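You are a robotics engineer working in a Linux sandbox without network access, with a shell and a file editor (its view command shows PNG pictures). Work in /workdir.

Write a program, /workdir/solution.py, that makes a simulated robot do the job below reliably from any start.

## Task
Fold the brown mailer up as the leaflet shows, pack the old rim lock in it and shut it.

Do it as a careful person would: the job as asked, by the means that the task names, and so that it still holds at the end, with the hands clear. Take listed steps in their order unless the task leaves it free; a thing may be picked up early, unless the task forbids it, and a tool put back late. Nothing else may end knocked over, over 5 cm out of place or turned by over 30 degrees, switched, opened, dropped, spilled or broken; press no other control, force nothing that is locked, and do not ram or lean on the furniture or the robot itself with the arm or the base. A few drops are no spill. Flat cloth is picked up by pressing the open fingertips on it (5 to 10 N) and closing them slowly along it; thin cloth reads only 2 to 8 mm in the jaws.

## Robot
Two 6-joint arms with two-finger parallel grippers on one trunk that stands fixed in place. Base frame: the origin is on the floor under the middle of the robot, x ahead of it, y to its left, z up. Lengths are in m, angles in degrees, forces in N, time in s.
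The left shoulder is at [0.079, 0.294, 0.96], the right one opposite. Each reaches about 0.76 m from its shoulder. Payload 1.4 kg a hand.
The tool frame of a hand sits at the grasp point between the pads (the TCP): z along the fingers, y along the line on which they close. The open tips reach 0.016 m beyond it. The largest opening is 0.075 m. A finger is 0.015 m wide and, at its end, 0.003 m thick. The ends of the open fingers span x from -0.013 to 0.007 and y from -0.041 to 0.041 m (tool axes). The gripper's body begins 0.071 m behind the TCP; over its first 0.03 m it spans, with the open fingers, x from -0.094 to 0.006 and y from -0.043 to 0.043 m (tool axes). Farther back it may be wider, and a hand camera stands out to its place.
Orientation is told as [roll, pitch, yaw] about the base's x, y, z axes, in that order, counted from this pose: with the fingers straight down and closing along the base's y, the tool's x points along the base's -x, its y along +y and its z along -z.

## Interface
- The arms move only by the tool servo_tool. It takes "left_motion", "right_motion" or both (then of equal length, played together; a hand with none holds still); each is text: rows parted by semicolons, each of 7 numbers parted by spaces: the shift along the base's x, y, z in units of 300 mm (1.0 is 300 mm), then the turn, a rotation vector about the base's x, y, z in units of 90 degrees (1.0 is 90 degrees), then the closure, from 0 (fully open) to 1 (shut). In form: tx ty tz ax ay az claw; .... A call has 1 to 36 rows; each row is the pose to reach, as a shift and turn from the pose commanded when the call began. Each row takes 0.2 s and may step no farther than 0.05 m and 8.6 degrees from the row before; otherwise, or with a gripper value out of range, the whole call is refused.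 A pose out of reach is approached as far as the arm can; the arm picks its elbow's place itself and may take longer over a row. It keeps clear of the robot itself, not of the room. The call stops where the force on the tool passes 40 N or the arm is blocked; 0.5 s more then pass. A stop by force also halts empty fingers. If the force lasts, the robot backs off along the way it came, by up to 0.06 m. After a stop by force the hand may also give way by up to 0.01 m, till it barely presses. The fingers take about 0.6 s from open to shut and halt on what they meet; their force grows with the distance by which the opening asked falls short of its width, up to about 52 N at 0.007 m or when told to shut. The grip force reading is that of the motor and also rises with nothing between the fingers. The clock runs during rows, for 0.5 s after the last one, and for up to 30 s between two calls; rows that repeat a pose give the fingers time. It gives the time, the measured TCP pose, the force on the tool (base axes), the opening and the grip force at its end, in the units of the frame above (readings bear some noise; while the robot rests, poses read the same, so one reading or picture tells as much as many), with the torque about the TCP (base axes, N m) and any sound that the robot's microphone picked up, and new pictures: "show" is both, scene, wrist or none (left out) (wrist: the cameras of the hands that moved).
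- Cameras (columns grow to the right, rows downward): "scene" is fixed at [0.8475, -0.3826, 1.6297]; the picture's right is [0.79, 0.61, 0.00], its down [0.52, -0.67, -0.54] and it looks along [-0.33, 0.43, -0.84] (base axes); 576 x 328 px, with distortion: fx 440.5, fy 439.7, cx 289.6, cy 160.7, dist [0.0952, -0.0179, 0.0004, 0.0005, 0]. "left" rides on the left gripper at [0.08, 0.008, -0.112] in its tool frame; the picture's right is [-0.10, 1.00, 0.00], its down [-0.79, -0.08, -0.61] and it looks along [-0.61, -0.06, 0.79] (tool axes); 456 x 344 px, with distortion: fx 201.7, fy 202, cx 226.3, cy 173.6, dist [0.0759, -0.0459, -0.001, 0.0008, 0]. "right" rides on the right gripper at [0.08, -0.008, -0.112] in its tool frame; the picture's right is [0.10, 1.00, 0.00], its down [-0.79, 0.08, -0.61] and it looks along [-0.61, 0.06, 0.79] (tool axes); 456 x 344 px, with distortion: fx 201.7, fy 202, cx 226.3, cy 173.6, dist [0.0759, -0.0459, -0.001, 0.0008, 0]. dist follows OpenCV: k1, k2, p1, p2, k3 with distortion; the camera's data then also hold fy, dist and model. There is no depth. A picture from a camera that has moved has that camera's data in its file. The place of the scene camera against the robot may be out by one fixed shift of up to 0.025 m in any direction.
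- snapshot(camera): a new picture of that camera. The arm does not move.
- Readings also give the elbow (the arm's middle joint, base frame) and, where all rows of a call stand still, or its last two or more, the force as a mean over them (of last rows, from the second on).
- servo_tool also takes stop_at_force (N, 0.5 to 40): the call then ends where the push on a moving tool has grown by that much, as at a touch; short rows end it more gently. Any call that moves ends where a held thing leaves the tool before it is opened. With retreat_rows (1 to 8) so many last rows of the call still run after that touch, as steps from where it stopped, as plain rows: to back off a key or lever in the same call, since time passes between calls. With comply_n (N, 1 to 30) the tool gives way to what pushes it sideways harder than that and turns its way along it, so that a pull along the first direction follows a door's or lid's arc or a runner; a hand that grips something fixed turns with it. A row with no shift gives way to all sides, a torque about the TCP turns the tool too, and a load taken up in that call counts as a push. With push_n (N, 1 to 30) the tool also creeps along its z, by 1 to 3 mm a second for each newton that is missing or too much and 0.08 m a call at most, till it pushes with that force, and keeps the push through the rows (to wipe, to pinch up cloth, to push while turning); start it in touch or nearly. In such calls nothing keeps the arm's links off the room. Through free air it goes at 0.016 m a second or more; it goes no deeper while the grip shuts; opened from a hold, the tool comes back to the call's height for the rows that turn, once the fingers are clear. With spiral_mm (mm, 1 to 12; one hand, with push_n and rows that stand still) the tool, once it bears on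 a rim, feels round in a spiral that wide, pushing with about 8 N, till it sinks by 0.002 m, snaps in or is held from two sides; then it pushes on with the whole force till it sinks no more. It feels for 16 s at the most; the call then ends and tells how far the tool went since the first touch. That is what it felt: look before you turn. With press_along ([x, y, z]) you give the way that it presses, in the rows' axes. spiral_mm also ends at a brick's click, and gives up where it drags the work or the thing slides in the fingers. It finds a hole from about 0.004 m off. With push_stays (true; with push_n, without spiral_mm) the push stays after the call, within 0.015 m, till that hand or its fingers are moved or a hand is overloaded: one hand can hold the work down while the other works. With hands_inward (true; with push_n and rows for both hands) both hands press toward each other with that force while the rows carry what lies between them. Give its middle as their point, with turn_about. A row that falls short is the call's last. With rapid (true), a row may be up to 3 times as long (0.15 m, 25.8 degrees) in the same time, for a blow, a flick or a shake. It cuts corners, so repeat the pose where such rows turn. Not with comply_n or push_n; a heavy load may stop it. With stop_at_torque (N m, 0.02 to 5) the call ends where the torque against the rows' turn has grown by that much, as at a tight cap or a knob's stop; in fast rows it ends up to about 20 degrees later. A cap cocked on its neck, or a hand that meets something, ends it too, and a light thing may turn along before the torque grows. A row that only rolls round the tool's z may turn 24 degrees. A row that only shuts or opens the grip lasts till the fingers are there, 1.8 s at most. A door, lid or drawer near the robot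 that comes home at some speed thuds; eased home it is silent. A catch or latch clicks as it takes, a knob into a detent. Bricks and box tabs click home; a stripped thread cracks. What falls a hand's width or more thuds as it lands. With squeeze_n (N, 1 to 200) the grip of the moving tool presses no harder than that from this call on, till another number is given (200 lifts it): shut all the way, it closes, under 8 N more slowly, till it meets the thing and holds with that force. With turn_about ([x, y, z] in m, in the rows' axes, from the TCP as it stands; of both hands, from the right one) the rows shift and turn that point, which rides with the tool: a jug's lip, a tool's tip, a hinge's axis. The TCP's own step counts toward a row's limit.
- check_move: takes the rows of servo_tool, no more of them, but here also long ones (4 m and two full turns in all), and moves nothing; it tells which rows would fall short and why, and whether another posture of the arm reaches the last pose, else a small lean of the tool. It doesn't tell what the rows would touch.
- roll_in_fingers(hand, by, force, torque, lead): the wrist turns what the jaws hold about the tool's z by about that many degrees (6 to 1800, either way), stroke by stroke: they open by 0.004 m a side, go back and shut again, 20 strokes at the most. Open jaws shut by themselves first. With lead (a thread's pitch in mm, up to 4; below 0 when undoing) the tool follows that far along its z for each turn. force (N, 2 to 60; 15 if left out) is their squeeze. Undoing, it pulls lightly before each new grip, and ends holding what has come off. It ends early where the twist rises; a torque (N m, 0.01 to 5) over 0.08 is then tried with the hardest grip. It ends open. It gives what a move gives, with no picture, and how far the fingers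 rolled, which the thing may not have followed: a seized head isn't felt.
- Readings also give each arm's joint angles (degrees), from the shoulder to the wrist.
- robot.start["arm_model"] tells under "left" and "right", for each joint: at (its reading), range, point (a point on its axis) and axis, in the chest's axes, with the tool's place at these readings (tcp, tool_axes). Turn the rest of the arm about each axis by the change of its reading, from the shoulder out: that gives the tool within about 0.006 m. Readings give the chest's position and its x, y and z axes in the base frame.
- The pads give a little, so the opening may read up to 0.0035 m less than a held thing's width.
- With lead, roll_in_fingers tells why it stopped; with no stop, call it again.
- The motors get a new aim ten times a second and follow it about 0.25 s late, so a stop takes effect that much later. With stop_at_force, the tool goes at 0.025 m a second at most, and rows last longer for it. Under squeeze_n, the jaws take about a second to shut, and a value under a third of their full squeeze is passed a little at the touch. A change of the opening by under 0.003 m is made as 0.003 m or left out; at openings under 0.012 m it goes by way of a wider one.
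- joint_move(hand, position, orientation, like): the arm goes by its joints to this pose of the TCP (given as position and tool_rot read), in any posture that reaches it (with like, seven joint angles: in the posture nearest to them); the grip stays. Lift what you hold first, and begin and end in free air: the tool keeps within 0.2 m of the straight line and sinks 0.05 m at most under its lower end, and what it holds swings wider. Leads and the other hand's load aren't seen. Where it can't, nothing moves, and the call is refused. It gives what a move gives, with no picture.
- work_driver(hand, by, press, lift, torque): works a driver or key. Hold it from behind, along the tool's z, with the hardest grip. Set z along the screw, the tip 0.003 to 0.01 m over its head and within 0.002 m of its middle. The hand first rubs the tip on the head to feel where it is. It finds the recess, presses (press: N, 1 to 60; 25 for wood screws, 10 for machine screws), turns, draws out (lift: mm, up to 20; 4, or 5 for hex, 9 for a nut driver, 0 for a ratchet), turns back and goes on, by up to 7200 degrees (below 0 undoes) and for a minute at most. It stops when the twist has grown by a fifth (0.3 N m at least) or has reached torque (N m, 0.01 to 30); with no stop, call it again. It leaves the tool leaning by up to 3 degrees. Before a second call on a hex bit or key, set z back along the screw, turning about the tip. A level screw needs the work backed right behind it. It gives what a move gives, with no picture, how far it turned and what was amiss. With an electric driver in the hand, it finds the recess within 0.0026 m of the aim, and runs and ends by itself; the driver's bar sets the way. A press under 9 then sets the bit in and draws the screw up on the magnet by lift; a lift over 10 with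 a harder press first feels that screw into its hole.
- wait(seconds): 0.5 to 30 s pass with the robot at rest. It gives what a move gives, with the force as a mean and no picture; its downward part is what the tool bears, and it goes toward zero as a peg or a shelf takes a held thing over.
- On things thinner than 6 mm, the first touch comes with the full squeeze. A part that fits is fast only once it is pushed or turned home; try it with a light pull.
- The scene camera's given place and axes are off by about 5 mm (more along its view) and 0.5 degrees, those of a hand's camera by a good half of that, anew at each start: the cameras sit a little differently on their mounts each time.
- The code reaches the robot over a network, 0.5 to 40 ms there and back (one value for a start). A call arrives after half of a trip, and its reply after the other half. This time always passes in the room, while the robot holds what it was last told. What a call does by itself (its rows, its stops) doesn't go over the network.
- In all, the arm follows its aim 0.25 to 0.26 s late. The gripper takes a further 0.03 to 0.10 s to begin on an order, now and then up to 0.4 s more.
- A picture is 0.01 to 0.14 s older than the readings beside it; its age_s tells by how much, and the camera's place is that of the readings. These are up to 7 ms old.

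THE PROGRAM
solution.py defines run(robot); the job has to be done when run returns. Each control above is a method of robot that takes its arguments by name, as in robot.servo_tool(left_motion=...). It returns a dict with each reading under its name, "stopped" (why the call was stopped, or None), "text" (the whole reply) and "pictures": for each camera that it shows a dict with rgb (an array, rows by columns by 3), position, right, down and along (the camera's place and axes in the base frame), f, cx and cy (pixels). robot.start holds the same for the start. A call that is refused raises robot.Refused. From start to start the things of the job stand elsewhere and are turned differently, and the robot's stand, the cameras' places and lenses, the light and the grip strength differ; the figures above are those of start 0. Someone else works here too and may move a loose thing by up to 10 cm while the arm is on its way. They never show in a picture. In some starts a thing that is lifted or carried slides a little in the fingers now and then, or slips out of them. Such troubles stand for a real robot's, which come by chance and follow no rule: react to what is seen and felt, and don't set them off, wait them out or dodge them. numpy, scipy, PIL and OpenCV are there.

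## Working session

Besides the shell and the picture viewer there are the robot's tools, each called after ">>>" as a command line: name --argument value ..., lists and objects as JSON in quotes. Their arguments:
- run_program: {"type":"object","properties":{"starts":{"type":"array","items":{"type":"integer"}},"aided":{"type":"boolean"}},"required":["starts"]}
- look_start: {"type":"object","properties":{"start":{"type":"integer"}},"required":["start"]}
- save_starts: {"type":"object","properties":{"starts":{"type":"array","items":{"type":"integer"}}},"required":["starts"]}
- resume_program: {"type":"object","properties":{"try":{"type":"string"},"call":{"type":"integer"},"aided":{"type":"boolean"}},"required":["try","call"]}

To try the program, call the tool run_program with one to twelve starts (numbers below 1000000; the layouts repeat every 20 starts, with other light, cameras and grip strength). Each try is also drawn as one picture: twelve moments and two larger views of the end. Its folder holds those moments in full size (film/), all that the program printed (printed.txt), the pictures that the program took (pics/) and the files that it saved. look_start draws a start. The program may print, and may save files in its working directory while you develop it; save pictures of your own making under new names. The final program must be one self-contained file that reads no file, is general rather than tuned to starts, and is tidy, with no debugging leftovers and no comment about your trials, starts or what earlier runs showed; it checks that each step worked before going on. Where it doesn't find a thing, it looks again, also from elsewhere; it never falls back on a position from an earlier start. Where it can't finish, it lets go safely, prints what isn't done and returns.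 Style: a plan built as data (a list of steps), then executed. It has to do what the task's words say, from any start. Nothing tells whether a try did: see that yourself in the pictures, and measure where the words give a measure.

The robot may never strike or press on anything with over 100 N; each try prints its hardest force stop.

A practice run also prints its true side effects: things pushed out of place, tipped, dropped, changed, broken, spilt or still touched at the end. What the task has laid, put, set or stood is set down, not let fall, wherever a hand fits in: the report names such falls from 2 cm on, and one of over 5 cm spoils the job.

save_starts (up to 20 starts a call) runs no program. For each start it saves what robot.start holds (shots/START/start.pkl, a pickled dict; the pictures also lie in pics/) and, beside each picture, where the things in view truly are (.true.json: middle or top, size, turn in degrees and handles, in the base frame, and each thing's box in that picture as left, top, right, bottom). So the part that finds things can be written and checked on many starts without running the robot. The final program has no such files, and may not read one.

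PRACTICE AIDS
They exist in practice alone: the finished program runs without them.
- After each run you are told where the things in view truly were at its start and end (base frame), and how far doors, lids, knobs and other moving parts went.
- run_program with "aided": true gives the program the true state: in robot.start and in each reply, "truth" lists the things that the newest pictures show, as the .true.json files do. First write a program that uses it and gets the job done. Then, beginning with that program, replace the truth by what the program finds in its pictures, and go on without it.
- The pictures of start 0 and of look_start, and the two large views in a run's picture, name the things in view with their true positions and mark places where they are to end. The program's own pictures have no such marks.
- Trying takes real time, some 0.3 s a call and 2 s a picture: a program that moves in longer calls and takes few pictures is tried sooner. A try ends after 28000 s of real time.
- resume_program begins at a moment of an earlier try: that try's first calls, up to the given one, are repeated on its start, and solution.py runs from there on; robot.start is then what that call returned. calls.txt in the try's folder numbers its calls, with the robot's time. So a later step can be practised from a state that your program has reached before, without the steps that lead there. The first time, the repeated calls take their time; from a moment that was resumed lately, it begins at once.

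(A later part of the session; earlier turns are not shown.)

```bash
cd /workdir && cat src/moves.py src/dbg.py
```

```text
# ---------------------------------------------------------------- the hands' moves, in the mailer's frame

FLIPS = (1, -1)
SET = 6.0


def lifted(way, by=70):
    return way.slack().by(0, 0, by)


def lift_edge(u, hinge, radius, angles, axes, moment=190, depth=10, insist=0):
    """The flat of the fingers carries the free edge of a panel up, as it turns about a crease along u."""
    return [Way((u, hinge - radius * c + depth, radius * s - 5 - 1.3 * depth), axes, np.array([0, s, c]) * moment / radius,
                insist=insist) for c, s in zip(*cs(angles))]


def push_round(u, hinge, radius, angles, axes, moment=190, height=1.5, insist=0):
    """The fingertips push a panel round a crease along u."""
    return [Way((u, hinge - radius * c - 4 * s, height + radius * s - 4 * c), axes, np.array([0, s, c]) * moment / radius,
                insist=insist) for c, s in zip(*cs(angles))]


def eased(ways):
    """Back along these waypoints, just clear of the card as it springs after the fingers."""
    return [way.slack().by(*unit(way.push) * -8) for way in ways[::-1]]


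def pin(way, force, cost, **keeps):
    return Option([lifted(way, 90), lifted(way, 12), way, way.but(push=(0, 0, -force))], cost, **keeps)


def press(places, v, force, toward, leans, sways=(10, 30, -15)):
    """Ways to pin the card to the table with the fingertips, their flat lying along the creases."""
    return [pin(Way((u, v, 3), blade(toward, lean, flip, sway)), force, abs(sway - 10) / 20 + k, base=0)
            for u in places for k, lean in enumerate(leans) for flip in FLIPS for sway in sways]


def fingertip(u, v):
    """Ways to press on a flat thing with the shut fingers, so that it follows the hand over the table."""
    return [pin(Way((u, v, 3), hand(camera, sway, camera + 180)), 8, abs(sway - 15) / 10)
            for camera in range(0, 360, 45) for sway in (10, 25, 38, -15)]


def slides():
    """One hand only shifts the flat blank; it takes two, far apart, to turn it. It lags behind the fingers."""
    left, right, lid, middle = fingertip(-120, 0), fingertip(120, 0), fingertip(0, 160), fingertip(0, 0)
    pairs = (left, right), (lid, right), (left, lid), (lid, middle), (middle, lid)
    return ([Grasp({arm: options}, 2, False, (0.78, 0.78, 1)) for arm in SIDE for options in (middle, lid)]
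            + [Grasp(dict(zip(SIDE, pair)), 2 + k, True, (0.75, 0.75, 0.62)) for k, pair in enumerate(pairs)])


def pinch(places, force=0, lowest=15):
    """Ways to take the front wall between the fingers and to hold it upright, pressing down with a force."""
    options = []
    for u, flip, (sway, z) in itertools.product(places, FLIPS, ((10, 15), (30, 15), (-10, 15), (-20, 28), (42, 28))):
        z = max(z, lowest)
        breadth = (48 - z) * np.tan(np.radians([-max(sway, 0), 45 - sway])) + (-7, 5)
        if np.abs(u + flip * breadth).max() < 74:
            way = Way((u, FRONT - 5, z), blade(90, 0, flip, sway))
            wide, cost = way.but(gap=OPEN), abs(sway - 15) / 10 + (z - lowest) / 3
            options.append(Option([wide.by(0, 0, 90 - z), wide, way, way.but(push=(0, 0, -force))], cost, front=90))
    return options


def tows(lowest):
    return [Grasp({arm: [option]}, option.cost) for arm in SIDE for option in pinch((25, -25, 45, -45), 0, lowest)]


def front_grips(side, force=6):
    """Pinches that leave one side of the mailer free."""
    return pinch((-25 * side, -44 * side, -58 * side), force)


def tipped(way, side, angle=13):
    return way.slack().about((-END * side, 0, 0), (0, -angle * side, 0))


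def tipping_grips(side):
    options = front_grips(side, 10)
    for option in options:
        option.keys.append(tipped(option.ways[-1], side))
    return options


def from_below(places):
    """The ways in under the front wall, where it overhangs the table's edge."""
    for u, lean, flip, sway in itertools.product(places, (45, 32), FLIPS, (10, 25, -10, -25, 40)):
        axes, cost = blade(90, lean, flip, sway), abs(sway - 10) / 20 + (45 - lean) / 2
        above = Way((u, -111, 50), blade(90, 20, flip, sway))
        yield u, [above, above.by(0, 0, -68), Way((u, -90, -20), axes)], axes, cost


def break_back_crease(places):
    options = []
    for u, ways, axes, cost in from_below(places):
        up = lift_edge(u, BACK, 146.5, (10, 20, 31), axes) + lift_edge(u, BACK, 146.5, [44], axes, insist=3)
        options.append(Option(ways + up + eased(up[:3]) + [ways[0].by(0, 0, -35), ways[0]], cost))
    return options


def raise_front_wall(places):
    options = []
    for u, ways, axes, cost in from_below(places):
        over = push_round(u, FRONT, 37, (55, 75, 95, 115), axes, insist=7)
        ways += lift_edge(u, FRONT, 47.5, (10, 25), axes) + lift_edge(u, FRONT, 47.5, [42], axes, insist=5)
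        ways += over[:-1] + [over[-1].but(stay=3)] + eased(over[:-1])
        options.append(Option(ways + [Way((u, -95, 35), axes), Way((u, -100, 70), axes)], cost))
    return options


def back_wall(places):
    """The fingers first swing the lid up by its edge, then come in low behind it and push the wall far past square."""
    options = []
    for u, lean, flip, sway in itertools.product(places, (45, 30), FLIPS, (10, 30, -15)):
        axes = blade(90, lean, flip, sway)
        low, up = Way((u, -260, 13), axes), push_round(u, FRONT, 165, (78, 95, 112), axes)
        over = push_round(u, FRONT, 38, (65, 90, 112, 132, 150, 166), axes, insist=13)
        ways = [low.by(0, -5, 97), low, *lift_edge(u, FRONT, 185, (14, 30, 47, 62), axes), *up, *eased(up[:2])]
        ways += [low.by(0, 70, 110), low.by(0, 45, 0), low.by(0, 160, 3), *over[:-1], over[-1].but(stay=2 * SET)]
        ways += [*eased(over[2:5]), Way((u, -70, 60), axes), Way((u, -115, 110), axes), Way((u, -135, 210), axes)]
        options.append(Option(ways, (45 - lean) / 10 + abs(sway - 10) / 20).mirror(y=-1))
    return options


def ear(side, end):
    """The shut fingers sweep an ear round its upright crease, far past square, so that it stays in."""
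    shapes = [(180, 45, 1, 15), (160, 45, 1, 0), (200, 45, 1, 30), (180, 45, -1, 30), (135, 45, 1, -15)]
    if end == FRONT:
        shapes += [(180, 30, 1, 15), (160, 30, 1, 0), (135, 30, 1, -15), (200, 30, 1, 22)]
        start, angles = (112, -90, 16), (-45, 0, 35, 65, 95, 115, 132)
    else:
        shapes += [(200, 45, -1, 15)]
        start, angles = (100, -108, 16), (-72, -40, 0, 35, 65, 95, 115, 132)
    options = []
    for k, shape in enumerate(shapes):
        axes = blade(*shape)
        ways = [Way(start, axes).by(50, 0, 60), Way(start, axes)]
        for angle in angles:
            c, s = cs(angle)
            ways.append(Way((85 + 32 * c, FRONT + 32 * s, 16), axes, np.array([-s, c, 0]) * 1.5 * (angle > -10)))
        ways += [ways.pop().but(insist=4, stay=SET), ways[-1].slack().by(25, -5, 45), ways[-1].slack().by(80, 0, 85)]
        options.append(Option(ways, k / 4).mirror(side, 1 if end == FRONT else -1))
    return options


def side_wall(side):
    """The fingers raise a side flap, roll its inner wall over, and squeeze the two walls together."""
    options = []
    for lean, sway in itertools.product((45, 30), (30, 20, 40)):
        def axes(now):
            return blade(90, now, 1, sway)
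        ways = [Way((-15, -235, 80), axes(lean)), Way((-15, -215, 7), axes(lean)), Way((-15, -163, 7), axes(lean))]
        ways += lift_edge(0, -END, 102, (35, 50, 65), axes(lean), 110, 18)
        ways += push_round(0, -END, 86, (80, 92), axes(30), 110)
        for way, gap in zip(push_round(0, -END, 38, (120, 150, 180), axes(20), 110, 49.7), (0, 30, 52)):
            ways.append(way.but(gap=gap, finger=1))
        last = ways[-1]
        ways += [last.but(at=(0, -54, 36), axes=axes(10), push=(0, -2, -3)),
                 last.but(at=(0, -60, 20), axes=axes(0), push=(0, -2.5, -2))]
        ways.append(Way((0, -85, 24), axes(0)))
        options.append(Option([way.on((0, 0, 90)) for way in ways], (45 - lean) / 10 + abs(sway - 30) / 10).mirror(side))
    return options


def lock_grasp(flip, sway, floor=0.0, gap=OPEN):
    """Down onto the lock from above, the fingers closing across its width."""
    way = Way((0, 0, floor + 4), blade(90, 0, flip, sway), gap=gap)
    return Option([way.by(0, 0, 75), way.by(0, 0, 30), way], abs(sway - 15) / 10)


def lid_pinch(places, force=6):
    """Ways to take the lid between the fingers from above and to hold it upright."""
    options = []
    for u, flip, sway in itertools.product(places, FLIPS, (10, 30, -10)):
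        way = Way((u, BACK, 126), blade(90, 0, flip, sway))
        wide = way.by(0, 22, 0).but(gap=OPEN)
        options.append(Option([wide.by(0, 0, 85), wide, way, way.but(push=(0, 0, -force))], abs(sway - 15) / 10, lid=0))
    return options


def wing(side):
    return [Option([way.by(-8 * side, 0, 90).but(push=2 * way.push) for way in option.ways], option.cost)
            for option in ear(side, BACK)]


def on_lid(lid, tuck, along, out):
    """The point `along` the tuck flap from its crease (below 0: along the lid) and `out` from its middle plane."""
    (c, s), (fc, fs) = cs(lid), cs(lid + tuck * (along > 0))
    return np.array([0, BACK - 95.5 * s - along * fs + out * fc, 49.5 + 95.5 * c + along * fc + out * fs])


def kink_tuck():
    """The fingers take the tuck flap and turn it forward, leaning the lid back."""
    options = []
    for flip, sway in itertools.product(FLIPS, (10, 25, -10, 40)):
        def at(lid, tuck, force=0):
            return Way(on_lid(lid, tuck, 10, 0), blade(90, lid + tuck, flip, sway), (0, 0, -force))
        wide, last = at(0, 0).but(gap=OPEN), at(-10, 66).but(gap=30)
        options.append(Option([wide.by(0, 0, 55), wide, at(0, 0), at(-10, 8, 3), at(-25, 45, 5), at(-38, 85, 4.5),
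                               at(-46, 116, 4.5).but(insist=1, stay=3), at(-25, 90, 3), at(-8, 66), last, last.by(*last.axes[:, 2] * -50)],
                              abs(sway - 15) / 10))
    return options


def shut_lid():
    """One finger folds the tuck flap, the jaws hold it folded against the lid and lead it in behind the front wall."""
    options = []
    for flip, sway in itertools.product(FLIPS, (10, 25, -10, 40)):
        def at(lid, tuck, lean, inward=0.0, onward=0.0, gap=33):
            point = on_lid(lid, tuck, 30, 1.5)
            push = inward * unit([0, BACK, 49.5] - point) + onward * unit(on_lid(lid + 1, tuck, 30, 1.5) - point)
            return Way(point, blade(90, lean, flip, sway), push, gap, -flip, 6 * (tuck > 110))

        def upper(lid, lean, gap, force):
            c, s = cs(lid)
            return Way(on_lid(lid, 0, -28, 1.5), blade(90, lean, flip, sway), (0, -force * c, -force * s), gap, flip)
        first, last = at(-9, 61, 5, gap=50), upper(90, 0, 55, 0)
        ways = [first.by(0, 0, 35), first.by(0, 5, 8), at(8, 68, 0, 0, 0.7, 42), at(22, 84, 0, 2, 1.8), at(22, 102, -3, 4, 1.8),
                at(24, 117, -6, 3.8, 1.5), at(32, 117, 2, 2.5, 2.8), at(40, 117, 10, 1.5, 3.8), at(50, 117, 20, 0.9, 4),
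                at(60, 117, 30, 0.5, 3.9), at(70, 117, 40, 0.3, 3.1),
                upper(72, 5, 46, 3), upper(82, 0, 55, 4), upper(90, 0, 55, 6), last.by(0, 0, 25), last.by(0, 0, 80)]
        options.append(Option(ways, abs(sway - 15) / 10))
    return options


import pickle, os, time, traceback
TN={'front':'front wall','back':'back wall','lid':'lid','tuck':'tuck flap'}
for sd in SIDE: TN.update({sd+' '+a:sd+' '+b for a,b in (('front ear','front ear'),('back ear','back ear'),('outer','outer wall'),('top','wall top'),('inner','inner wall'),('wing','lid wing'))})
AB={k:({'base':'tilt'}.get(k,k[:2]) if ' ' not in k else ''.join(w[0] for w in k.split())) for k in list(TN)+['base']}
class Spy:
    def __init__(s,robot,n=0): s.r=robot; s.n=n; s.start=robot.start; s.Refused=robot.Refused; s.T={}; s.t=0; s.note(robot.start)
    def note(s,r):
        s.now={t['name'].replace('brown mailer ',''):t for t in r.get('truth',[])}; s.T.update(s.now); s.t=r.get('time',s.t)
    def __getattr__(s,name):
        def f(**k):
            s.n+=1; r=getattr(s.r,name)(**k); s.note(r); return r
        return f
def fv(x): return '('+' '.join('%.0f'%y for y in np.round(x)+0)+')'
def out(*a,f='out.txt'): print(*a,file=open(f,'a'))
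def patch(J):
    R=J.robot; A=J.arms; J.log=[]
    def tp():
        m=R.T.get('brown mailer'); return np.array([*m['centre'][:2],m['yaw']]) if m else J.mailer.pose
    def ta():
        a={k:R.now[n]['now'] for k,n in TN.items() if n in R.now and 'now' in R.now[n]}
        if 'brown mailer' in R.now: a['base']=R.now['brown mailer'].get('tilt',0)
        return a
    def both_out(*a): out(*a); out(*a,f='trace.txt')
    J.out=both_out; prev={}
    send=A.send
    def send2(o,l,k):
        try: return send(o,l,k)
        finally:
            p=tp(); M=spin(2,-p[2]); c=np.array([*p[:2]*1000,0]); a=ta(); ch={k:v for k,v in a.items() if abs(v-prev.get(k,0))>=2}; prev.update(ch)
            s='  %d t%.0f box%s'%(R.n,R.t,fv(p*[1000,1000,1]))
            for h in o:
                w=A.where(h); s+=' |%s%s e%s w%.0f'%(h[0],fv(M@(w.at-c)),fv(M@(w.at-A.aim[h].at)),A.width(h))
            lk=R.now.get('old rim lock')
            if lk and math.dist(lk['centre'],prev.get('lk',(0,0,0)))>.004: prev['lk']=lk['centre']; both_out('    %d lock at'%R.n,fv(np.array(lk['centre'])*1000),lk['yaw'])
            s+=' '+' '.join('%s=%.0f'%(AB[k],v) for k,v in ch.items()); out(s,f='trace.txt')
            for line in A.last['text'].split('\n'):
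                if 'heard' in line or 'stopped' in line or 'out of reach' in line: both_out('    %d'%R.n,line[:130])
    A.send=send2
    go=A.go
    def go2(paths,**k):
        paths={h:[w] if isinstance(w,Way) else list(w) for h,w in paths.items()}
        if not FINE or len(paths)<2: return go(paths,**k)
        for i in range(max(map(len,paths.values()))): go({h:w[min(i,len(w)-1)] for h,w in paths.items()},**k)
    A.go=go2
    def wrap_(name,after):
        fn=getattr(J,name)
        def g(*a,**k):
            r=fn(*a,**k); after(r,*a,**k); return r
        setattr(J,name,g)
    view=J.eyes.view; seen=[]
    def view2(c):
        v=view(c); v.call=R.n; seen.append(v); return v
    J.eyes.view=view2
    def shot(views,tag):
        ims=[]
        for v in views:
            im=np.clip((v.picture['rgb']/255.)**.8*255,0,255).astype(np.uint8); im[v.hidden>0]=im[v.hidden>0]*[.8,.8,.8]+[0,0,30]
            for t,c in zip((J.mailer,J.lock,J.leaflet),((0,255,0),(0,255,255),(255,0,255))):
                for f in t.shown():
                    p=v.project(f)
                    if np.isfinite(p).all(): cv2.polylines(im,[(16*p.clip(-9999,9999)).astype(np.int32)],True,c,1,cv2.LINE_AA,4)
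            ims.append(cv2.copyMakeBorder(im,0,344-im.shape[0],0,0,0))
        os.makedirs('looks',exist_ok=True); cv2.imwrite('looks/%04d%s.jpg'%(R.n,tag),np.hstack(ims)[...,::-1])
    look=J.look
    def look2(*a,**k):
        rec=dict(before=J.mailer.state.copy(),errors=J.eyes.errors.copy(),sureness=J.eyes.sureness.copy(),a=[list(x) for x in a],k=k,last={k:v for k,v in A.last.items() if k not in('pictures','text')},edge=J.edge,leaflet=J.leaflet.state.copy(),lock=J.lock.state.copy()); del seen[:]
        try: return look(*a,**k)
        finally:
            p=tp(); e=J.mailer.pose-p; an=ta(); rec.update(after=J.mailer.state.copy(),calls=[(v.camera,v.call) for v in seen],true=p,angles=an); J.log.append(rec); shot(seen,'')
            bad=' '.join('%s %.0f/%.0f'%(AB[k],J.mailer[k],v) for k,v in an.items() if abs(J.mailer[k]-v)>8)
            err=np.r_[(spin(2,-p[2])@e)[:2]*1000,wrap(e[2])]; line='   look %d err%s cov%.2f %s'%(R.n,fv(err),np.median(cover(seen,'brown',J.mailer) or [1]),bad)
            (both_out if bad or abs(err).max()>4.5 else lambda x:out(x,f='trace.txt'))(line)
    J.look=look2
    def lock_err(r,views,*a):
        t=R.T.get('old rim lock'); shot(views[-3:],'L')
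        both_out('   lock %d %s cov%.2f'%(R.n,r,max(cover(views,'iron',J.lock,J.leaflet.shown()+J.mailer.shown()[1:]),default=0)),fv(np.r_[(J.lock.pose[:2]-t['centre'][:2])*1000,(J.lock.pose[2]-t['yaw']+90)%180-90]) if t else '')
    wrap_('spot_lock',lock_err); wrap_('stroke',lambda r,*a:out('   stroke miss %.0f'%r,f='trace.txt'))
    wrap_('carry',lambda r,o,route,end:both_out(' carried %s %d to%s miss%s'%('+'.join(h+fv(x.ways[-1].at) for h,x in o.items()),len(route),fv(end*[1000,1000,1]),fv(np.r_[(tp()-end)[:2]*1000,wrap(tp()[2]-end[2])]))))
    wrap_('station',lambda r,steps:both_out(' > %s: %s m%.0f opt %d/%s'%(r[0].name,r[1],r[0].rank(J,J.mailer.pose[None])[0,1],r[0].work.index(r[2]),r[3] and r[0].hold.index(r[3]))))
    wrap_('survey',lambda r:both_out('survey t%.0f'%R.t,J.edge.round(3),J.leaflet.pose.round(2),'\n',J.eyes.errors.round(1).tolist()))
    att=J.attempt
    def att2(plan,steps,again):
        pickle.dump(dict(n=R.n,arms={k:getattr(A,k) for k in('offset','heading','command','clicks','adrift')},aim={h:a.__dict__ for h,a in A.aim.items()},eyes={k:getattr(J.eyes,k) for k in('errors','sureness','mounts')},things=[t.state for t in(J.mailer,J.lock,J.leaflet)],edge=J.edge,packed=J.packed,start=R.start,T=R.T),open('m%d.pkl'%R.n,'wb'))
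        both_out('MARK %d t%.0f stage %d'%(R.n,R.t,steps[0].stage)); pickle.dump(J.log,open('log.pkl','wb'))
        J.count=getattr(J,'count',0)+1
        if R.t>LIMIT or steps[0].stage>UPTO or J.count>COUNT: raise KeyboardInterrupt
        try: att(plan,steps,again)
        except Trouble as e: both_out('TROUBLE %d'%R.n,e); raise
    J.attempt=att2
def run(robot):
    spy=Spy(robot); d=None
    for f in STATES:
        x=pickle.load(open(f,'rb'))
        if np.allclose(x['start']['chest position'],robot.start['chest position'],atol=1) and len(STATES)==1: d=x
    if d: spy.start=dict(robot.start,pictures=d['start']['pictures']); spy.n=d['n']; spy.T={**d['T'],**spy.T}
    J=Job(spy); t0=time.time()
    if d:
        J.arms.__dict__.update(d['arms']); J.arms.aim={h:Way(**a) for h,a in d['aim'].items()}; J.eyes.__dict__.update(d['eyes']); J.edge=d['edge']; J.packed=d['packed']; J.surveyed=True
        for t,st in zip((J.mailer,J.lock,J.leaflet),d['things']): t.state=st
    patch(J)
    try:
        J.work_off(PLAN)
    except Trouble as e: J.out('TROUBLE',e)
    except KeyboardInterrupt: pass
    except Exception: J.out('\n'.join(traceback.format_exc().split('\n')[-8:]))
    pickle.dump(J.log,open('log.pkl','wb'))
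    J.out('END t%.0f real%.0f'%(spy.t,time.time()-t0),[s.name for s in PLAN if not s.is_done(J)][:2])
```

```bash
cd /workdir && cat src/job.py
```

```text
# ---------------------------------------------------------------- the job

FRICTION, LOCK_WEIGHT = 0.4, 4.0


class Step:
    """A line of the plan. Steps of one stage may come in any order.

    One hand does one of the `work` options while the other does one of the `hold` options. `leaves` gives the
    angles at which creases should then rest; the step is done once the first of them is seen to reach `least`."""

    def __init__(self, stage, name, play=None, shape=None, work=(), hold=(), least=0, leaves=None):
        self.stage, self.name, self.play, self.shape, self.work, self.hold = stage, name, play, shape, work, hold
        self.least, self.leaves = least, leaves or {}

    def is_done(self, job):
        return job.mailer[next(iter(self.leaves))] >= self.least and not job.repeat.get(self)

    def rank(self, job, poses):
        return job.planner().rank(self.work, self.hold, poses)


class Survey(Step):
    """The step that finds everything."""

    def is_done(self, job):
        return job.surveyed


class Fetch(Step):
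    """The step that drags the lock to where a hand can take it."""

    def is_done(self, job):
        return job.packed or job.lock_reach(job.lock.pose[None])[0] >= ENOUGH

    def rank(self, job, poses):
        return job.planner(lock=False).rank_drag(self.work, job.lock.pose, job.lock_goal(), poses, job.mailer.own_cloud())


class Pack(Step):
    """The step that takes the lock with one of the `hold` options and sets it down with one of the `work` options."""

    def is_done(self, job):
        return job.packed

    def rank(self, job, poses):
        return job.planner(lock=False).rank_transfer(self.hold, job.lock.pose, self.work, poses, job.mailer.own_cloud())


class Job:
    def __init__(self, robot):
        self.robot, self.arms = robot, Arms(robot)
        self.eyes = Eyes(self.arms)
        self.mailer, self.lock, self.leaflet = Thing(blank()), Thing(LOCK, side=90, top=90), Thing(LEAFLET, face=63)
        self.edge, self.surveyed, self.packed = np.array([1.0, 0, 0]), False, False
        self.frame, self.sprung, self.repeat, self.busy = {}, {}, {}, set()

    def planner(self, lock=True):
        blocks = [Block(self.leaflet.pose, *LEAFLET_SIZE)] + [Block(self.lock.pose, *LOCK_SIZE)] * (lock and not self.packed)
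        return Planner(self.edge, blocks)

    # looking

    def survey(self):
        """Finds everything, then looks at the flat blank from several sides to learn how the arms are out of true."""
        views = [self.eyes.view(camera) for camera in CAMERAS]
        self.mailer.pose = search(views, 'brown', self.mailer, (0.42, 0.1, 0), (0.26, 0.42, 175), 0.025)[0]
        self.eyes.fit(views, self.mailer, self.doubt(30), rough=views)
        if max(cover(views, 'brown', self.mailer), default=0) < 0.8:
            raise Trouble('the mailer is not in sight')
        self.map_table(views)
        earlier = {arm: [self.arms.aim[arm].joints(arm)] for arm in SIDE}
        for _ in range(4):
            for arm in SIDE:
                self.perch(arm, unlike=earlier[arm])
                earlier[arm].append(self.arms.aim[arm].joints(arm))
            views += self.look(learn=True)
        for view in views:
            view.stand = view.corrected(self.eyes.errors[CAMERAS.index(view.camera)])
        self.map_table(views[3:])
        self.surveyed = True

    def map_table(self, views):
        self.edge = table_edge(views, self.mailer.pose)
        along = np.degrees(np.arctan2(self.edge[1], self.edge[0])) - 90
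        self.leaflet.pose = search(views, 'white', self.leaflet, (*self.mailer.pose[:2] + 0.35 * self.edge[:2], along),
                                   (0.35, 0.35, 45), 0.025, lambda poses: self.planner().inside(poses) > 300,
                                   self.mailer.shown())[0]
        self.spot_lock(views, (0.5, 0.05, 0), (0.33, 0.55, 85))

    def spot_lock(self, views, centre, spans):
        def on_table(poses):
            return (np.abs(self.planner().inside(poses) - 300) < 290) & (poses[:, 0] > 0.2)
        before, screens = self.lock.pose, self.leaflet.shown() + self.mailer.shown()[1:]
        self.lock.pose, score = search(views, 'iron', self.lock, centre, spans, 0.012, on_table, screens)
        if score > 0.18 and max(cover(views, 'iron', self.lock, screens), default=0) > 0.3:
            return True
        self.lock.pose = before
        return False

    def find_lock(self):
        """Looks for the lock where it was, then all over the table and from other places."""
        for spot in (None, self.lock.pose[:2], self.mailer.pose[:2], (0.55, -0.15), (0.55, 0.15), (0.45, 0.4)):
            cameras = CAMERAS
            if spot is not None:
                cameras = 'scene', 'left' if spot[1] > 0 else 'right'
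                self.perch(cameras[1], np.array([*spot, TABLE]))
            views = [self.eyes.view(camera) for camera in cameras]
            if self.spot_lock(views, self.lock.pose, (0.12, 0.12, 85)) or self.spot_lock(views, (0.5, 0.05, 0), (0.33, 0.55, 85)):
                return
        raise Trouble('the lock is not in sight')

    def doubt(self, shift=10):
        return np.r_[shift, shift, shift / 2.5, np.where(self.mailer.state[3:] == 0, 0.1, 5)]

    def middle(self):
        return self.mailer.cloud().mean(0)

    def look(self, watch=(), cameras=CAMERAS, learn=False, spans=(0.12, 0.12, 45)):
        """Brings the mailer's pose, and the angles of the creases to watch, up to date."""
        views, mailer = [self.eyes.view(camera) for camera in cameras], self.mailer
        maps = [(view, view.evidence(self.edge, self.leaflet, self.middle())) for view in views]
        usual, tries = mailer.state.copy(), []
        for pose in (mailer.pose, search(views, 'brown', mailer, mailer.pose, spans, 0.02)[0]):
            mailer.state = usual.copy()
            mailer.pose = pose
            self.eyes.fit(views, mailer, self.doubt(), rough=views if learn else ())
            for name in [*watch] * 2:
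                scan(maps, mailer, name, range(0, 30, 3) if name == 'base' else range(-60, 125, 6))
            tries.append((agreement(maps, mailer) - 1500 * len(tries), mailer.state, [view.play for view in views]))
        _, mailer.state, plays = max(tries, key=lambda entry: entry[0])
        for view, play in zip(views, plays):
            view.play = play
        self.eyes.fit(views, mailer, self.doubt(), rough=views if learn else (), learn=learn)
        if np.median(cover(views, 'brown', mailer) or [1]) < 0.65:
            mailer.state = usual
            raise Trouble('the mailer is not where it was')
        return views

    # moving

    def travel(self, arm, end, laden=False):
        """Through free air to a waypoint, round whatever is in the way."""
        other, card = self.arms.aim[OTHER[arm]], self.mailer.cloud()
        if laden:
            card = (card + lattice((-35, 35), (-35, 35), (0, 0), count=2)[::2, None]).reshape(-1, 3)
        planner = self.planner(lock=not laden)
        path, least = planner.route(arm, self.arms.aim[arm].joints(arm), end.joints(arm), (other.tcp, other.axes), card)
        if least < -8:
            raise Trouble('no free way for the %s hand' % arm)
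        ways = [end.holding(*forward(arm, q)[:2]) for q in path[2:-1:2]]
        self.arms.go({arm: ways + [end]}, step=45, swing=8, laden=laden)
        self.arms.settle(arm)

    def perch(self, arm, target=None, avoid=(), unlike=()):
        """Takes a hand out of the way, to where its camera sees the mailer or another target."""
        others, target = stack([self.arms.aim[OTHER[arm]], *avoid]), self.middle() if target is None else target
        scene = np.array(self.robot.start['pictures']['scene']['position'])
        q, score = self.planner().perches(arm, target, others, self.mailer.cloud(), scene)
        if len(unlike):
            score += np.linalg.norm((q[:, None] - unlike) * (1, 1, 1, 1, 1.5, 0.7), axis=-1).min(1) / 2
        else:
            score -= np.abs(q - self.arms.aim[arm].joints(arm)).max(1) / 6
        way = Way((280, 400 * SIDE[arm], 260), DOWN, gap=OPEN)
        self.travel(arm, way.holding(*forward(arm, q[score.argmax()])[:2]) if len(q) else way)

    def make_way(self, arm, ways):
        """Sends the other hand elsewhere if this one would come near it."""
        other = self.arms.aim[OTHER[arm]]
        if not self.busy and arms_apart(*(stack(ways), (other.tcp, other.axes))[::SIDE[arm]]).min() < 55:
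            self.perch(OTHER[arm], avoid=ways[::max(len(ways) // 5, 1)] + ways[-1:])

    def approach(self, arm, way):
        """Goes to a waypoint near the mailer, and takes the mailer's pose from there as this hand's frame."""
        before = self.mailer.pose
        self.travel(arm, way.on(before))
        self.look()
        self.frame[arm] = self.mailer.pose
        if math.dist(before[:2], self.mailer.pose[:2]) > 0.03 or abs(wrap(before[2] - self.mailer.pose[2])) > 12:
            raise Trouble('the mailer has moved')

    def do(self, paths, **options):
        """Runs through waypoints given in each hand's frame. Tells the miss at the last one that insists."""
        return self.arms.track({arm: [way.on(self.frame[arm]) for way in ([ways] if isinstance(ways, Way) else ways)]
                                for arm, ways in paths.items()}, **options)

    def take(self, arm, option, then=()):
        """Presses on the mailer or pinches a wall of it."""
        above, near, at, firm = option.ways
        self.make_way(arm, [way.on(self.mailer.pose) for way in option.ways] + list(then))
        self.approach(arm, above)
        self.do({arm: near}, step=20)
        if near.gap > at.gap and not 0.8 < self.arms.grip(arm, 0, 40) < 7:
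            raise Trouble('the fingers missed the card')
        self.do({arm: [at, firm]}, step=8)
        self.busy.add(arm)
        self.sprung = {name: self.mailer[name] for name in option.keeps}
        self.mailer.bend(option.keeps)

    def release(self, options):
        """Lets go of what these options hold, and takes the hands away."""
        self.arms.go({arm: self.arms.where(arm) for arm in options})
        for arm, option in options.items():
            if option.ways[1].gap:
                self.arms.grip(arm, option.ways[1].gap)
        self.do({arm: option.ways[1::-1] for arm, option in options.items()})
        self.mailer.bend(self.sprung)
        self.sprung, self.busy = {}, set()
        for arm in options:
            self.perch(arm)

    def drag(self, ways, route, load=0.0):
        """Takes each hand's waypoint along a route of poses, pushing on against the table's friction."""
        paths = {}
        for arm, way in ways.items():
            path, drag = [way.on(pose) for pose in (self.frame[arm], *route)], FRICTION * (load - way.push[2])
            pushes = [way.push + drag * unit(b.at - a.at) for a, b in zip(path, path[1:])]
            paths[arm] = [each.but(push=push) for each, push in zip(path, pushes + pushes[-1:])]
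            self.frame[arm] = route[-1]
        self.arms.go(paths, step=15 if drag else 25)
        for arm in paths if drag else ():
            self.arms.track({arm: [paths[arm][-1].but(insist=3)]}, within=4)

    def carry(self, options, route, end):
        """Slides the mailer along a route; empty and held by a wall, it is lifted a little."""
        ways = {arm: option.ways[-1] for arm, option in options.items()}
        for arm, option in options.items():
            self.take(arm, option, [ways[arm].on(pose) for pose in route])
        self.drag({arm: way.by(0, 0, 0 if way.push.any() or self.packed else 4) for arm, way in ways.items()},
                  route, LOCK_WEIGHT * self.packed)
        self.mailer.pose = end
        self.release(options)
        self.look(['base'] if 8 < self.mailer['back'] < 45 else [])

    def let_go(self):
        """Sets down what is carried, opens the hands and draws them clear."""
        self.mailer.bend(self.sprung)
        self.sprung, self.busy = {}, set()
        for arm in SIDE:
            way, width = self.arms.where(arm), self.arms.width(arm)
            self.arms.aim[arm] = way = way.but(gap=self.arms.aim[arm].gap)
            with contextlib.suppress(Trouble):
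                if width - way.gap > 40:
                    way = way.but(at=(*way.at[:2], 6))
                    self.arms.go({arm: way}, step=10, stop_at_force=12)
            with contextlib.suppress(Trouble):
                if way.at[2] < 200:
                    self.arms.go({arm: self.arms.where(arm)})
                    self.arms.grip(arm, min(width + 25 * (width > 0.8), OPEN))
                    back = self.arms.aim[arm].by(*way.axes[:, 2] * -30)
                    self.arms.go({arm: [back, back.by(0, 0, 60)]}, step=15)
        for arm in SIDE:
            with contextlib.suppress(Trouble):
                self.perch(arm, unlike=[self.arms.aim[arm].joints(arm)][self.surveyed:])

    # choosing where to work

    def lock_reach(self, poses):
        return np.max([self.planner(lock=False).margins(arm, LOCK_GRASPS, poses) for arm in SIDE], (0, 1))

    def lock_goal(self):
        """The nearest place where a hand can take the lock, if possible by a way that is clear of the mailer."""
        pose, (c, s) = self.lock.pose, cs(np.arange(0, 360, 15))
        shifts = np.concatenate([far * np.column_stack([c, s, 0 * c]) for far in np.arange(0.04, 0.3, 0.03)])
        spots = np.insert(np.linspace(pose, pose + shifts, 5)[1:, :, :2], 2, TABLE, -1)
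        clear = np.clip(1000 * cKDTree(self.mailer.cloud()).query(spots)[0].min(0) - 75, -5, 0)
        score = np.minimum(self.lock_reach(pose + shifts), 35) + np.minimum(self.planner().inside(spots).min(0) - 70, 0)
        return pose + shifts[np.argmax(score + clear - 100 * np.linalg.norm(shifts, axis=1))]

    def station(self, steps):
        """Slides the mailer till a step of the first stage is within reach. Gives it, its arm and its options."""
        first = [step for step in steps if step.stage == steps[0].stage]
        for carries in range(10):
            rank, step = max(((step.rank(self, self.mailer.pose[None])[0], step) for step in first), key=lambda pair: pair[0][0])
            if rank[1] >= min(ENOUGH, 14 - 2 * carries):
                side, i, j = rank[2:].astype(int)
                return step, list(SIDE)[side], step.work[i], step.hold[j] if step.hold else None
            self.carry(*self.trip(steps))
        raise Trouble('no place to work within reach')

    def trip(self, steps):
        """The first leg of a trip to where the first of the steps, and many of the next, are within reach."""
        if not self.packed:
            self.spot_lock([self.eyes.view(camera) for camera in CAMERAS], self.lock.pose, (0.12, 0.12, 85))
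        planner, step, flat = self.planner(), steps[0], self.mailer['front'] < 45
        grasps = SLIDES if flat else HIGH_TOWS if self.packed else TOWS
        poses, cost, first_leg = planner.trips(self.mailer.pose, step.shape, grasps, 90 if flat else 180)
        some = np.flatnonzero(np.isfinite(cost))
        ranks = step.rank(self, poses[some])
        score = 2 * ranks[:, 0] - cost[some] - 3 * planner.toll(poses[some], step.shape)
        going = reached = ranks[:, 1] > ENOUGH
        if not (ranks[:, 1] > -5).any():
            raise Trouble('no place to work within reach')
        for before, later in zip(steps, steps[1:7]):
            going = reached if later.stage > before.stage else going
            within = going.copy()
            if going.any():
                within[going] = later.rank(self, poses[some[going]])[:, 1] > ENOUGH + 5
            score, reached = score + 12 * within, reached & within
        index, goal = some[score.argmax()], poses[some[score.argmax()]]
        if ranks[score.argmax(), 1] < ENOUGH + 6:
            near = goal + lattice(*[(-500 * size, 500 * size) for size in STEPS], count=5)
            goal = near[np.argmax(2 * step.rank(self, near)[:, 0] - 3 * planner.toll(near, step.shape))]
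        return first_leg(index, goal)

    # the steps

    def stroke(self, arm, ways, hold):
        """Runs through the waypoints while the holding hand, if it only presses, leans against their push."""
        firm = hold.ways[-1]
        share = np.array([0.6, 0.6, 0]) * (hold.ways[1].gap == firm.gap)
        return self.do({arm: ways, OTHER[arm]: [firm.but(push=firm.push - share * way.push) for way in ways]}, step=15)

    def fold(self, step, arm, work, hold):
        self.take(OTHER[arm], hold)
        self.approach(arm, work.ways[0])
        self.do({arm: work.ways[1]}, step=20)
        miss = self.stroke(arm, work.ways[2:], hold)
        if miss > 22:
            raise Trouble('the card did not give way')
        self.repeat[step] = miss > 9 and step not in self.repeat
        self.finish(step, arm, hold)

    def finish(self, step, arm, hold=None, watch=True):
        """Takes the hands away, and sees how the creases have come to rest."""
        self.mailer.bend({name: angle for name, angle in step.leaves.items() if name not in self.sprung})
        self.perch(arm)
        if hold:
            self.release({OTHER[arm]: hold})
        self.mailer.bend(step.leaves)
        self.look(step.leaves if watch else ())

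    def roll(self, step, arm, work, hold):
        """Tips the mailer to get under a side flap, rolls the wall over, and presses it home."""
        other, firm, side = OTHER[arm], hold.ways[-1], np.sign(work.ways[0].at[0])
        self.take(other, hold)
        self.approach(arm, work.ways[0])
        if self.mailer[next(iter(step.leaves))] < 30:
            self.do({other: tipped(firm, side)})
            self.do({arm: work.ways[1:3]}, step=20)
            self.do({other: [tipped(firm, side, 2), firm]}, step=8)
            self.stroke(arm, work.ways[3:-1], hold)
        else:
            wide = work.ways[2].by(0, 0, 25).but(gap=62, finger=-work.ways[-2].finger)
            self.stroke(arm, [wide.by(30 * side, 0, 0), wide.by(-70 * side, 0, 0).but(push=(-3 * side, 0, 0), insist=4),
                              *work.ways[-4:-1]], hold)
        clicks, astride = self.arms.clicks, work.ways[-1].by(0, 0, 4)
        self.do({arm: astride})
        for squeeze in (6, 9, 12):
            self.arms.grip(arm, 0)
            wall, low = self.arms.where(arm).at[:2], astride.by(0, 0, -18).but(push=(0, 0, -3 - 1.2 * squeeze))
            self.do({arm: astride.but(push=0.8 * low.push)}, dwell=3, squeeze_n=squeeze)
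            self.do({arm: low}, step=3, dwell=3)
            self.do({arm: [low.slack().but(gap=14), astride.but(gap=18, insist=2)]}, dwell=2, squeeze_n=200)
            if self.arms.clicks > clicks:
                break
        top = astride.on(self.frame[arm]).but(at=(*wall - 3 * unit(wall - 1000 * self.frame[arm][:2]), 51))
        self.arms.go({arm: [top.but(gap=25).by(0, 0, 18), top.by(0, 0, 15)]}, dwell=3)
        self.arms.go({arm: [top, top.but(push=(0, 0, -10))]}, step=5, dwell=3)
        self.arms.go({arm: [top, top.by(0, 0, 50)]})
        self.finish(step, arm, hold, watch=self.arms.clicks == clicks)

    def pack(self, step, arm, put, grasp):
        """Lifts the lock by its sides and sets it down on the floor of the tray."""
        self.reach_lock(arm, grasp.ways)
        self.do({arm: grasp.ways}, step=20)
        if abs(self.arms.grip(arm, 0) - 1000 * LOCK_SIZE[1]) > 6:
            raise Trouble('the fingers missed the lock')
        above, *down = [way.but(gap=0, push=(0, 0, LOCK_WEIGHT)) for way in put.ways]
        self.do({arm: grasp.ways[0].but(gap=0, push=above.push)}, step=20, laden=True)
        self.travel(arm, above.on(self.mailer.pose), laden=True)
        self.look()
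        self.frame[arm] = self.mailer.pose
        self.do({arm: above.but(insist=3)}, laden=True)
        self.do({arm: down + [down[-1].slack()]}, step=10, laden=True)
        if self.arms.where(arm).at[2] > 22 or self.arms.width(arm) < 45:
            raise Trouble('the lock did not go down into the tray')
        self.arms.grip(arm, put.ways[-1].gap)
        self.do({arm: put.ways[0]}, step=20)
        self.lock.pose = self.mailer.pose
        self.check_lock()
        self.perch(arm)
        self.look()

    def check_lock(self):
        self.find_lock()
        u, v, _ = spin(2, -self.mailer.pose[2]) @ (self.lock.state[:3] - self.mailer.state[:3])
        self.packed = abs(u) < 45 and abs(v) < 30

    def reach_lock(self, arm, ways):
        """Goes to the first waypoint over the lock, and takes the lock's pose from there as this hand's frame."""
        before = self.lock.pose
        self.make_way(arm, [way.on(pose) for way in ways for pose in (before, self.mailer.pose)])
        self.travel(arm, lifted(ways[0], 30).on(before))
        if not self.spot_lock([self.eyes.view(arm)], before, (0.03, 0.03, 20)):
            raise Trouble('the lock has moved')
        self.frame[arm] = self.lock.pose

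    def fetch(self, step, arm, work, _):
        """Drags the lock a little nearer with a fingertip."""
        leg = LEG * unit(self.lock_goal() - self.lock.pose)
        self.reach_lock(arm, work.ways)
        self.do({arm: work.ways}, step=10)
        self.drag({arm: work.ways[-1]}, [self.lock.pose + leg], LOCK_WEIGHT)
        self.lock.pose = self.lock.pose + leg
        self.release({arm: work})

    def kink(self, step, arm, work, _):
        self.make_way(arm, [way.on(self.mailer.pose) for way in work.ways])
        self.approach(arm, work.ways[0])
        self.do({arm: work.ways[1]}, step=15)
        if not 0.8 < self.arms.grip(arm, 0) < 7:
            raise Trouble('the fingers missed the tuck flap')
        self.do({arm: work.ways[3:-2]}, step=10)
        self.arms.grip(arm, work.ways[-2].gap)
        self.do({arm: work.ways[-1]}, step=15)
        self.finish(step, arm)

    def shut(self, step, arm, work, _):
        self.make_way(arm, [way.on(self.mailer.pose) for way in work.ways])
        self.approach(arm, work.ways[0])
        for way in work.ways[1:5]:
            self.do({arm: way}, step=12)
        if self.do({arm: work.ways[5:11]}, step=12) > 10:
            raise Trouble('the lid did not follow')
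        for way in work.ways[11:]:
            self.do({arm: way}, step=12, dwell=2)
        self.finish(step, arm)

    # the plan

    def pending(self, plan):
        return [step for step in plan if not step.is_done(self)]

    def work_off(self, plan):
        """Does the first step that is not done, again and again, till none is left or one keeps failing."""
        tries = collections.Counter()
        while steps := self.pending(plan):
            tries[steps[0], len(steps)] += 1
            if tries[steps[0], len(steps)] > (9 if isinstance(steps[0], Fetch) else 5):
                return
            try:
                self.attempt(plan, steps, tries[steps[0], len(steps)] > 1)
            except Trouble as trouble:
                print(f'{steps[0].name}: {trouble}')
                self.let_go()

    def attempt(self, plan, steps, again):
        """Does one step, after a new look if it is a second try or the lock's turn."""
        if not self.surveyed:
            return self.survey()
        if again:
            self.look([name for step in steps if step.stage == steps[0].stage for name in step.leaves], spans=(0.2, 0.2, 80))
        if not steps[0].leaves:
            self.check_lock()
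        if steps := self.pending(plan):
            step, arm, work, hold = self.station(steps)
            step.play(self, step, arm, work, hold)


SLIDES, TOWS, HIGH_TOWS = slides(), tows(15), tows(31)
NUDGES = [pin(Way((0, 0, 20), hand(toward + camera, lean, toward)), 10, lean / 20) for toward in range(0, 360, 30)
          for camera, lean in ((180, 20), (90, 20), (270, 20), (180, 40), (90, 40), (270, 40), (90, 55), (270, 55))]
SWAYS = list(itertools.product((15, 5, 25, 35, 45), FLIPS))
LOCK_GRASPS = [lock_grasp(flip, sway) for sway, flip in SWAYS]

PLAN = [
    Survey(0, 'find the mailer, the lock and the leaflet'),
    Step(1, 'break the back crease', Job.fold, WHOLE, break_back_crease((40, -40)), press((30, -30), 64, 8, 270, (20, 0, 40)),
         7, {'back': 15, 'base': 0}),
    Step(2, 'raise the front wall', Job.fold, WHOLE, raise_front_wall((40, -40)), press((30, -30), 16, 18, 270, (20, 0, 40)),
         45, {'front': 64, 'base': 8}),
    Step(3, 'raise the back wall', Job.fold, WHOLE, back_wall((30, -30)), press((30, -30), -18, 14, 90, (35,)),
         65, {'back': 89, 'base': 0, 'lid': -21, 'left back ear': -42, 'right back ear': -42}),
    *(Step(4, f'fold the {half} {end} ear in', Job.fold, WALLED, ear(side, v), front_grips(side),
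           60, {f'{half} {end} ear': 90})
      for end, v in (('back', BACK), ('front', FRONT)) for half, side in HALVES.items()),
    *(Step(5, f'roll the {half} side wall over', Job.roll, WALLED, side_wall(side), tipping_grips(side),
           72, {f'{half} outer': 90, f'{half} top': 91, f'{half} inner': 88, 'front': 90})
      for half, side in HALVES.items()),
    Fetch(6, 'bring the lock within reach', Job.fetch, TRAY, NUDGES),
    Pack(7, 'pack the lock', Job.pack, TRAY, [lock_grasp(flip, sway, 3, 64) for sway, flip in SWAYS], LOCK_GRASPS),
    *(Step(8, f'fold the {half} wing in', Job.fold, TRAY, wing(side), lid_pinch((-25 * side, -45 * side)),
           72, {f'{half} wing': 91, 'lid': -9})
      for half, side in HALVES.items()),
    Step(9, 'fold the tuck flap', Job.kink, TRAY, kink_tuck(), (), 40, {'tuck': 61, 'lid': -9}),
    Step(10, 'shut the lid', Job.shut, TRAY, shut_lid(), (), 83, {'lid': 91, 'tuck': 88}),
]


def run(robot):
    job = Job(robot)
    job.work_off(PLAN)
    undone = [step.name for step in job.pending(PLAN)]
    print('Not done: ' + ', '.join(undone) if undone else 'The lock is packed and the mailer is shut.')
```

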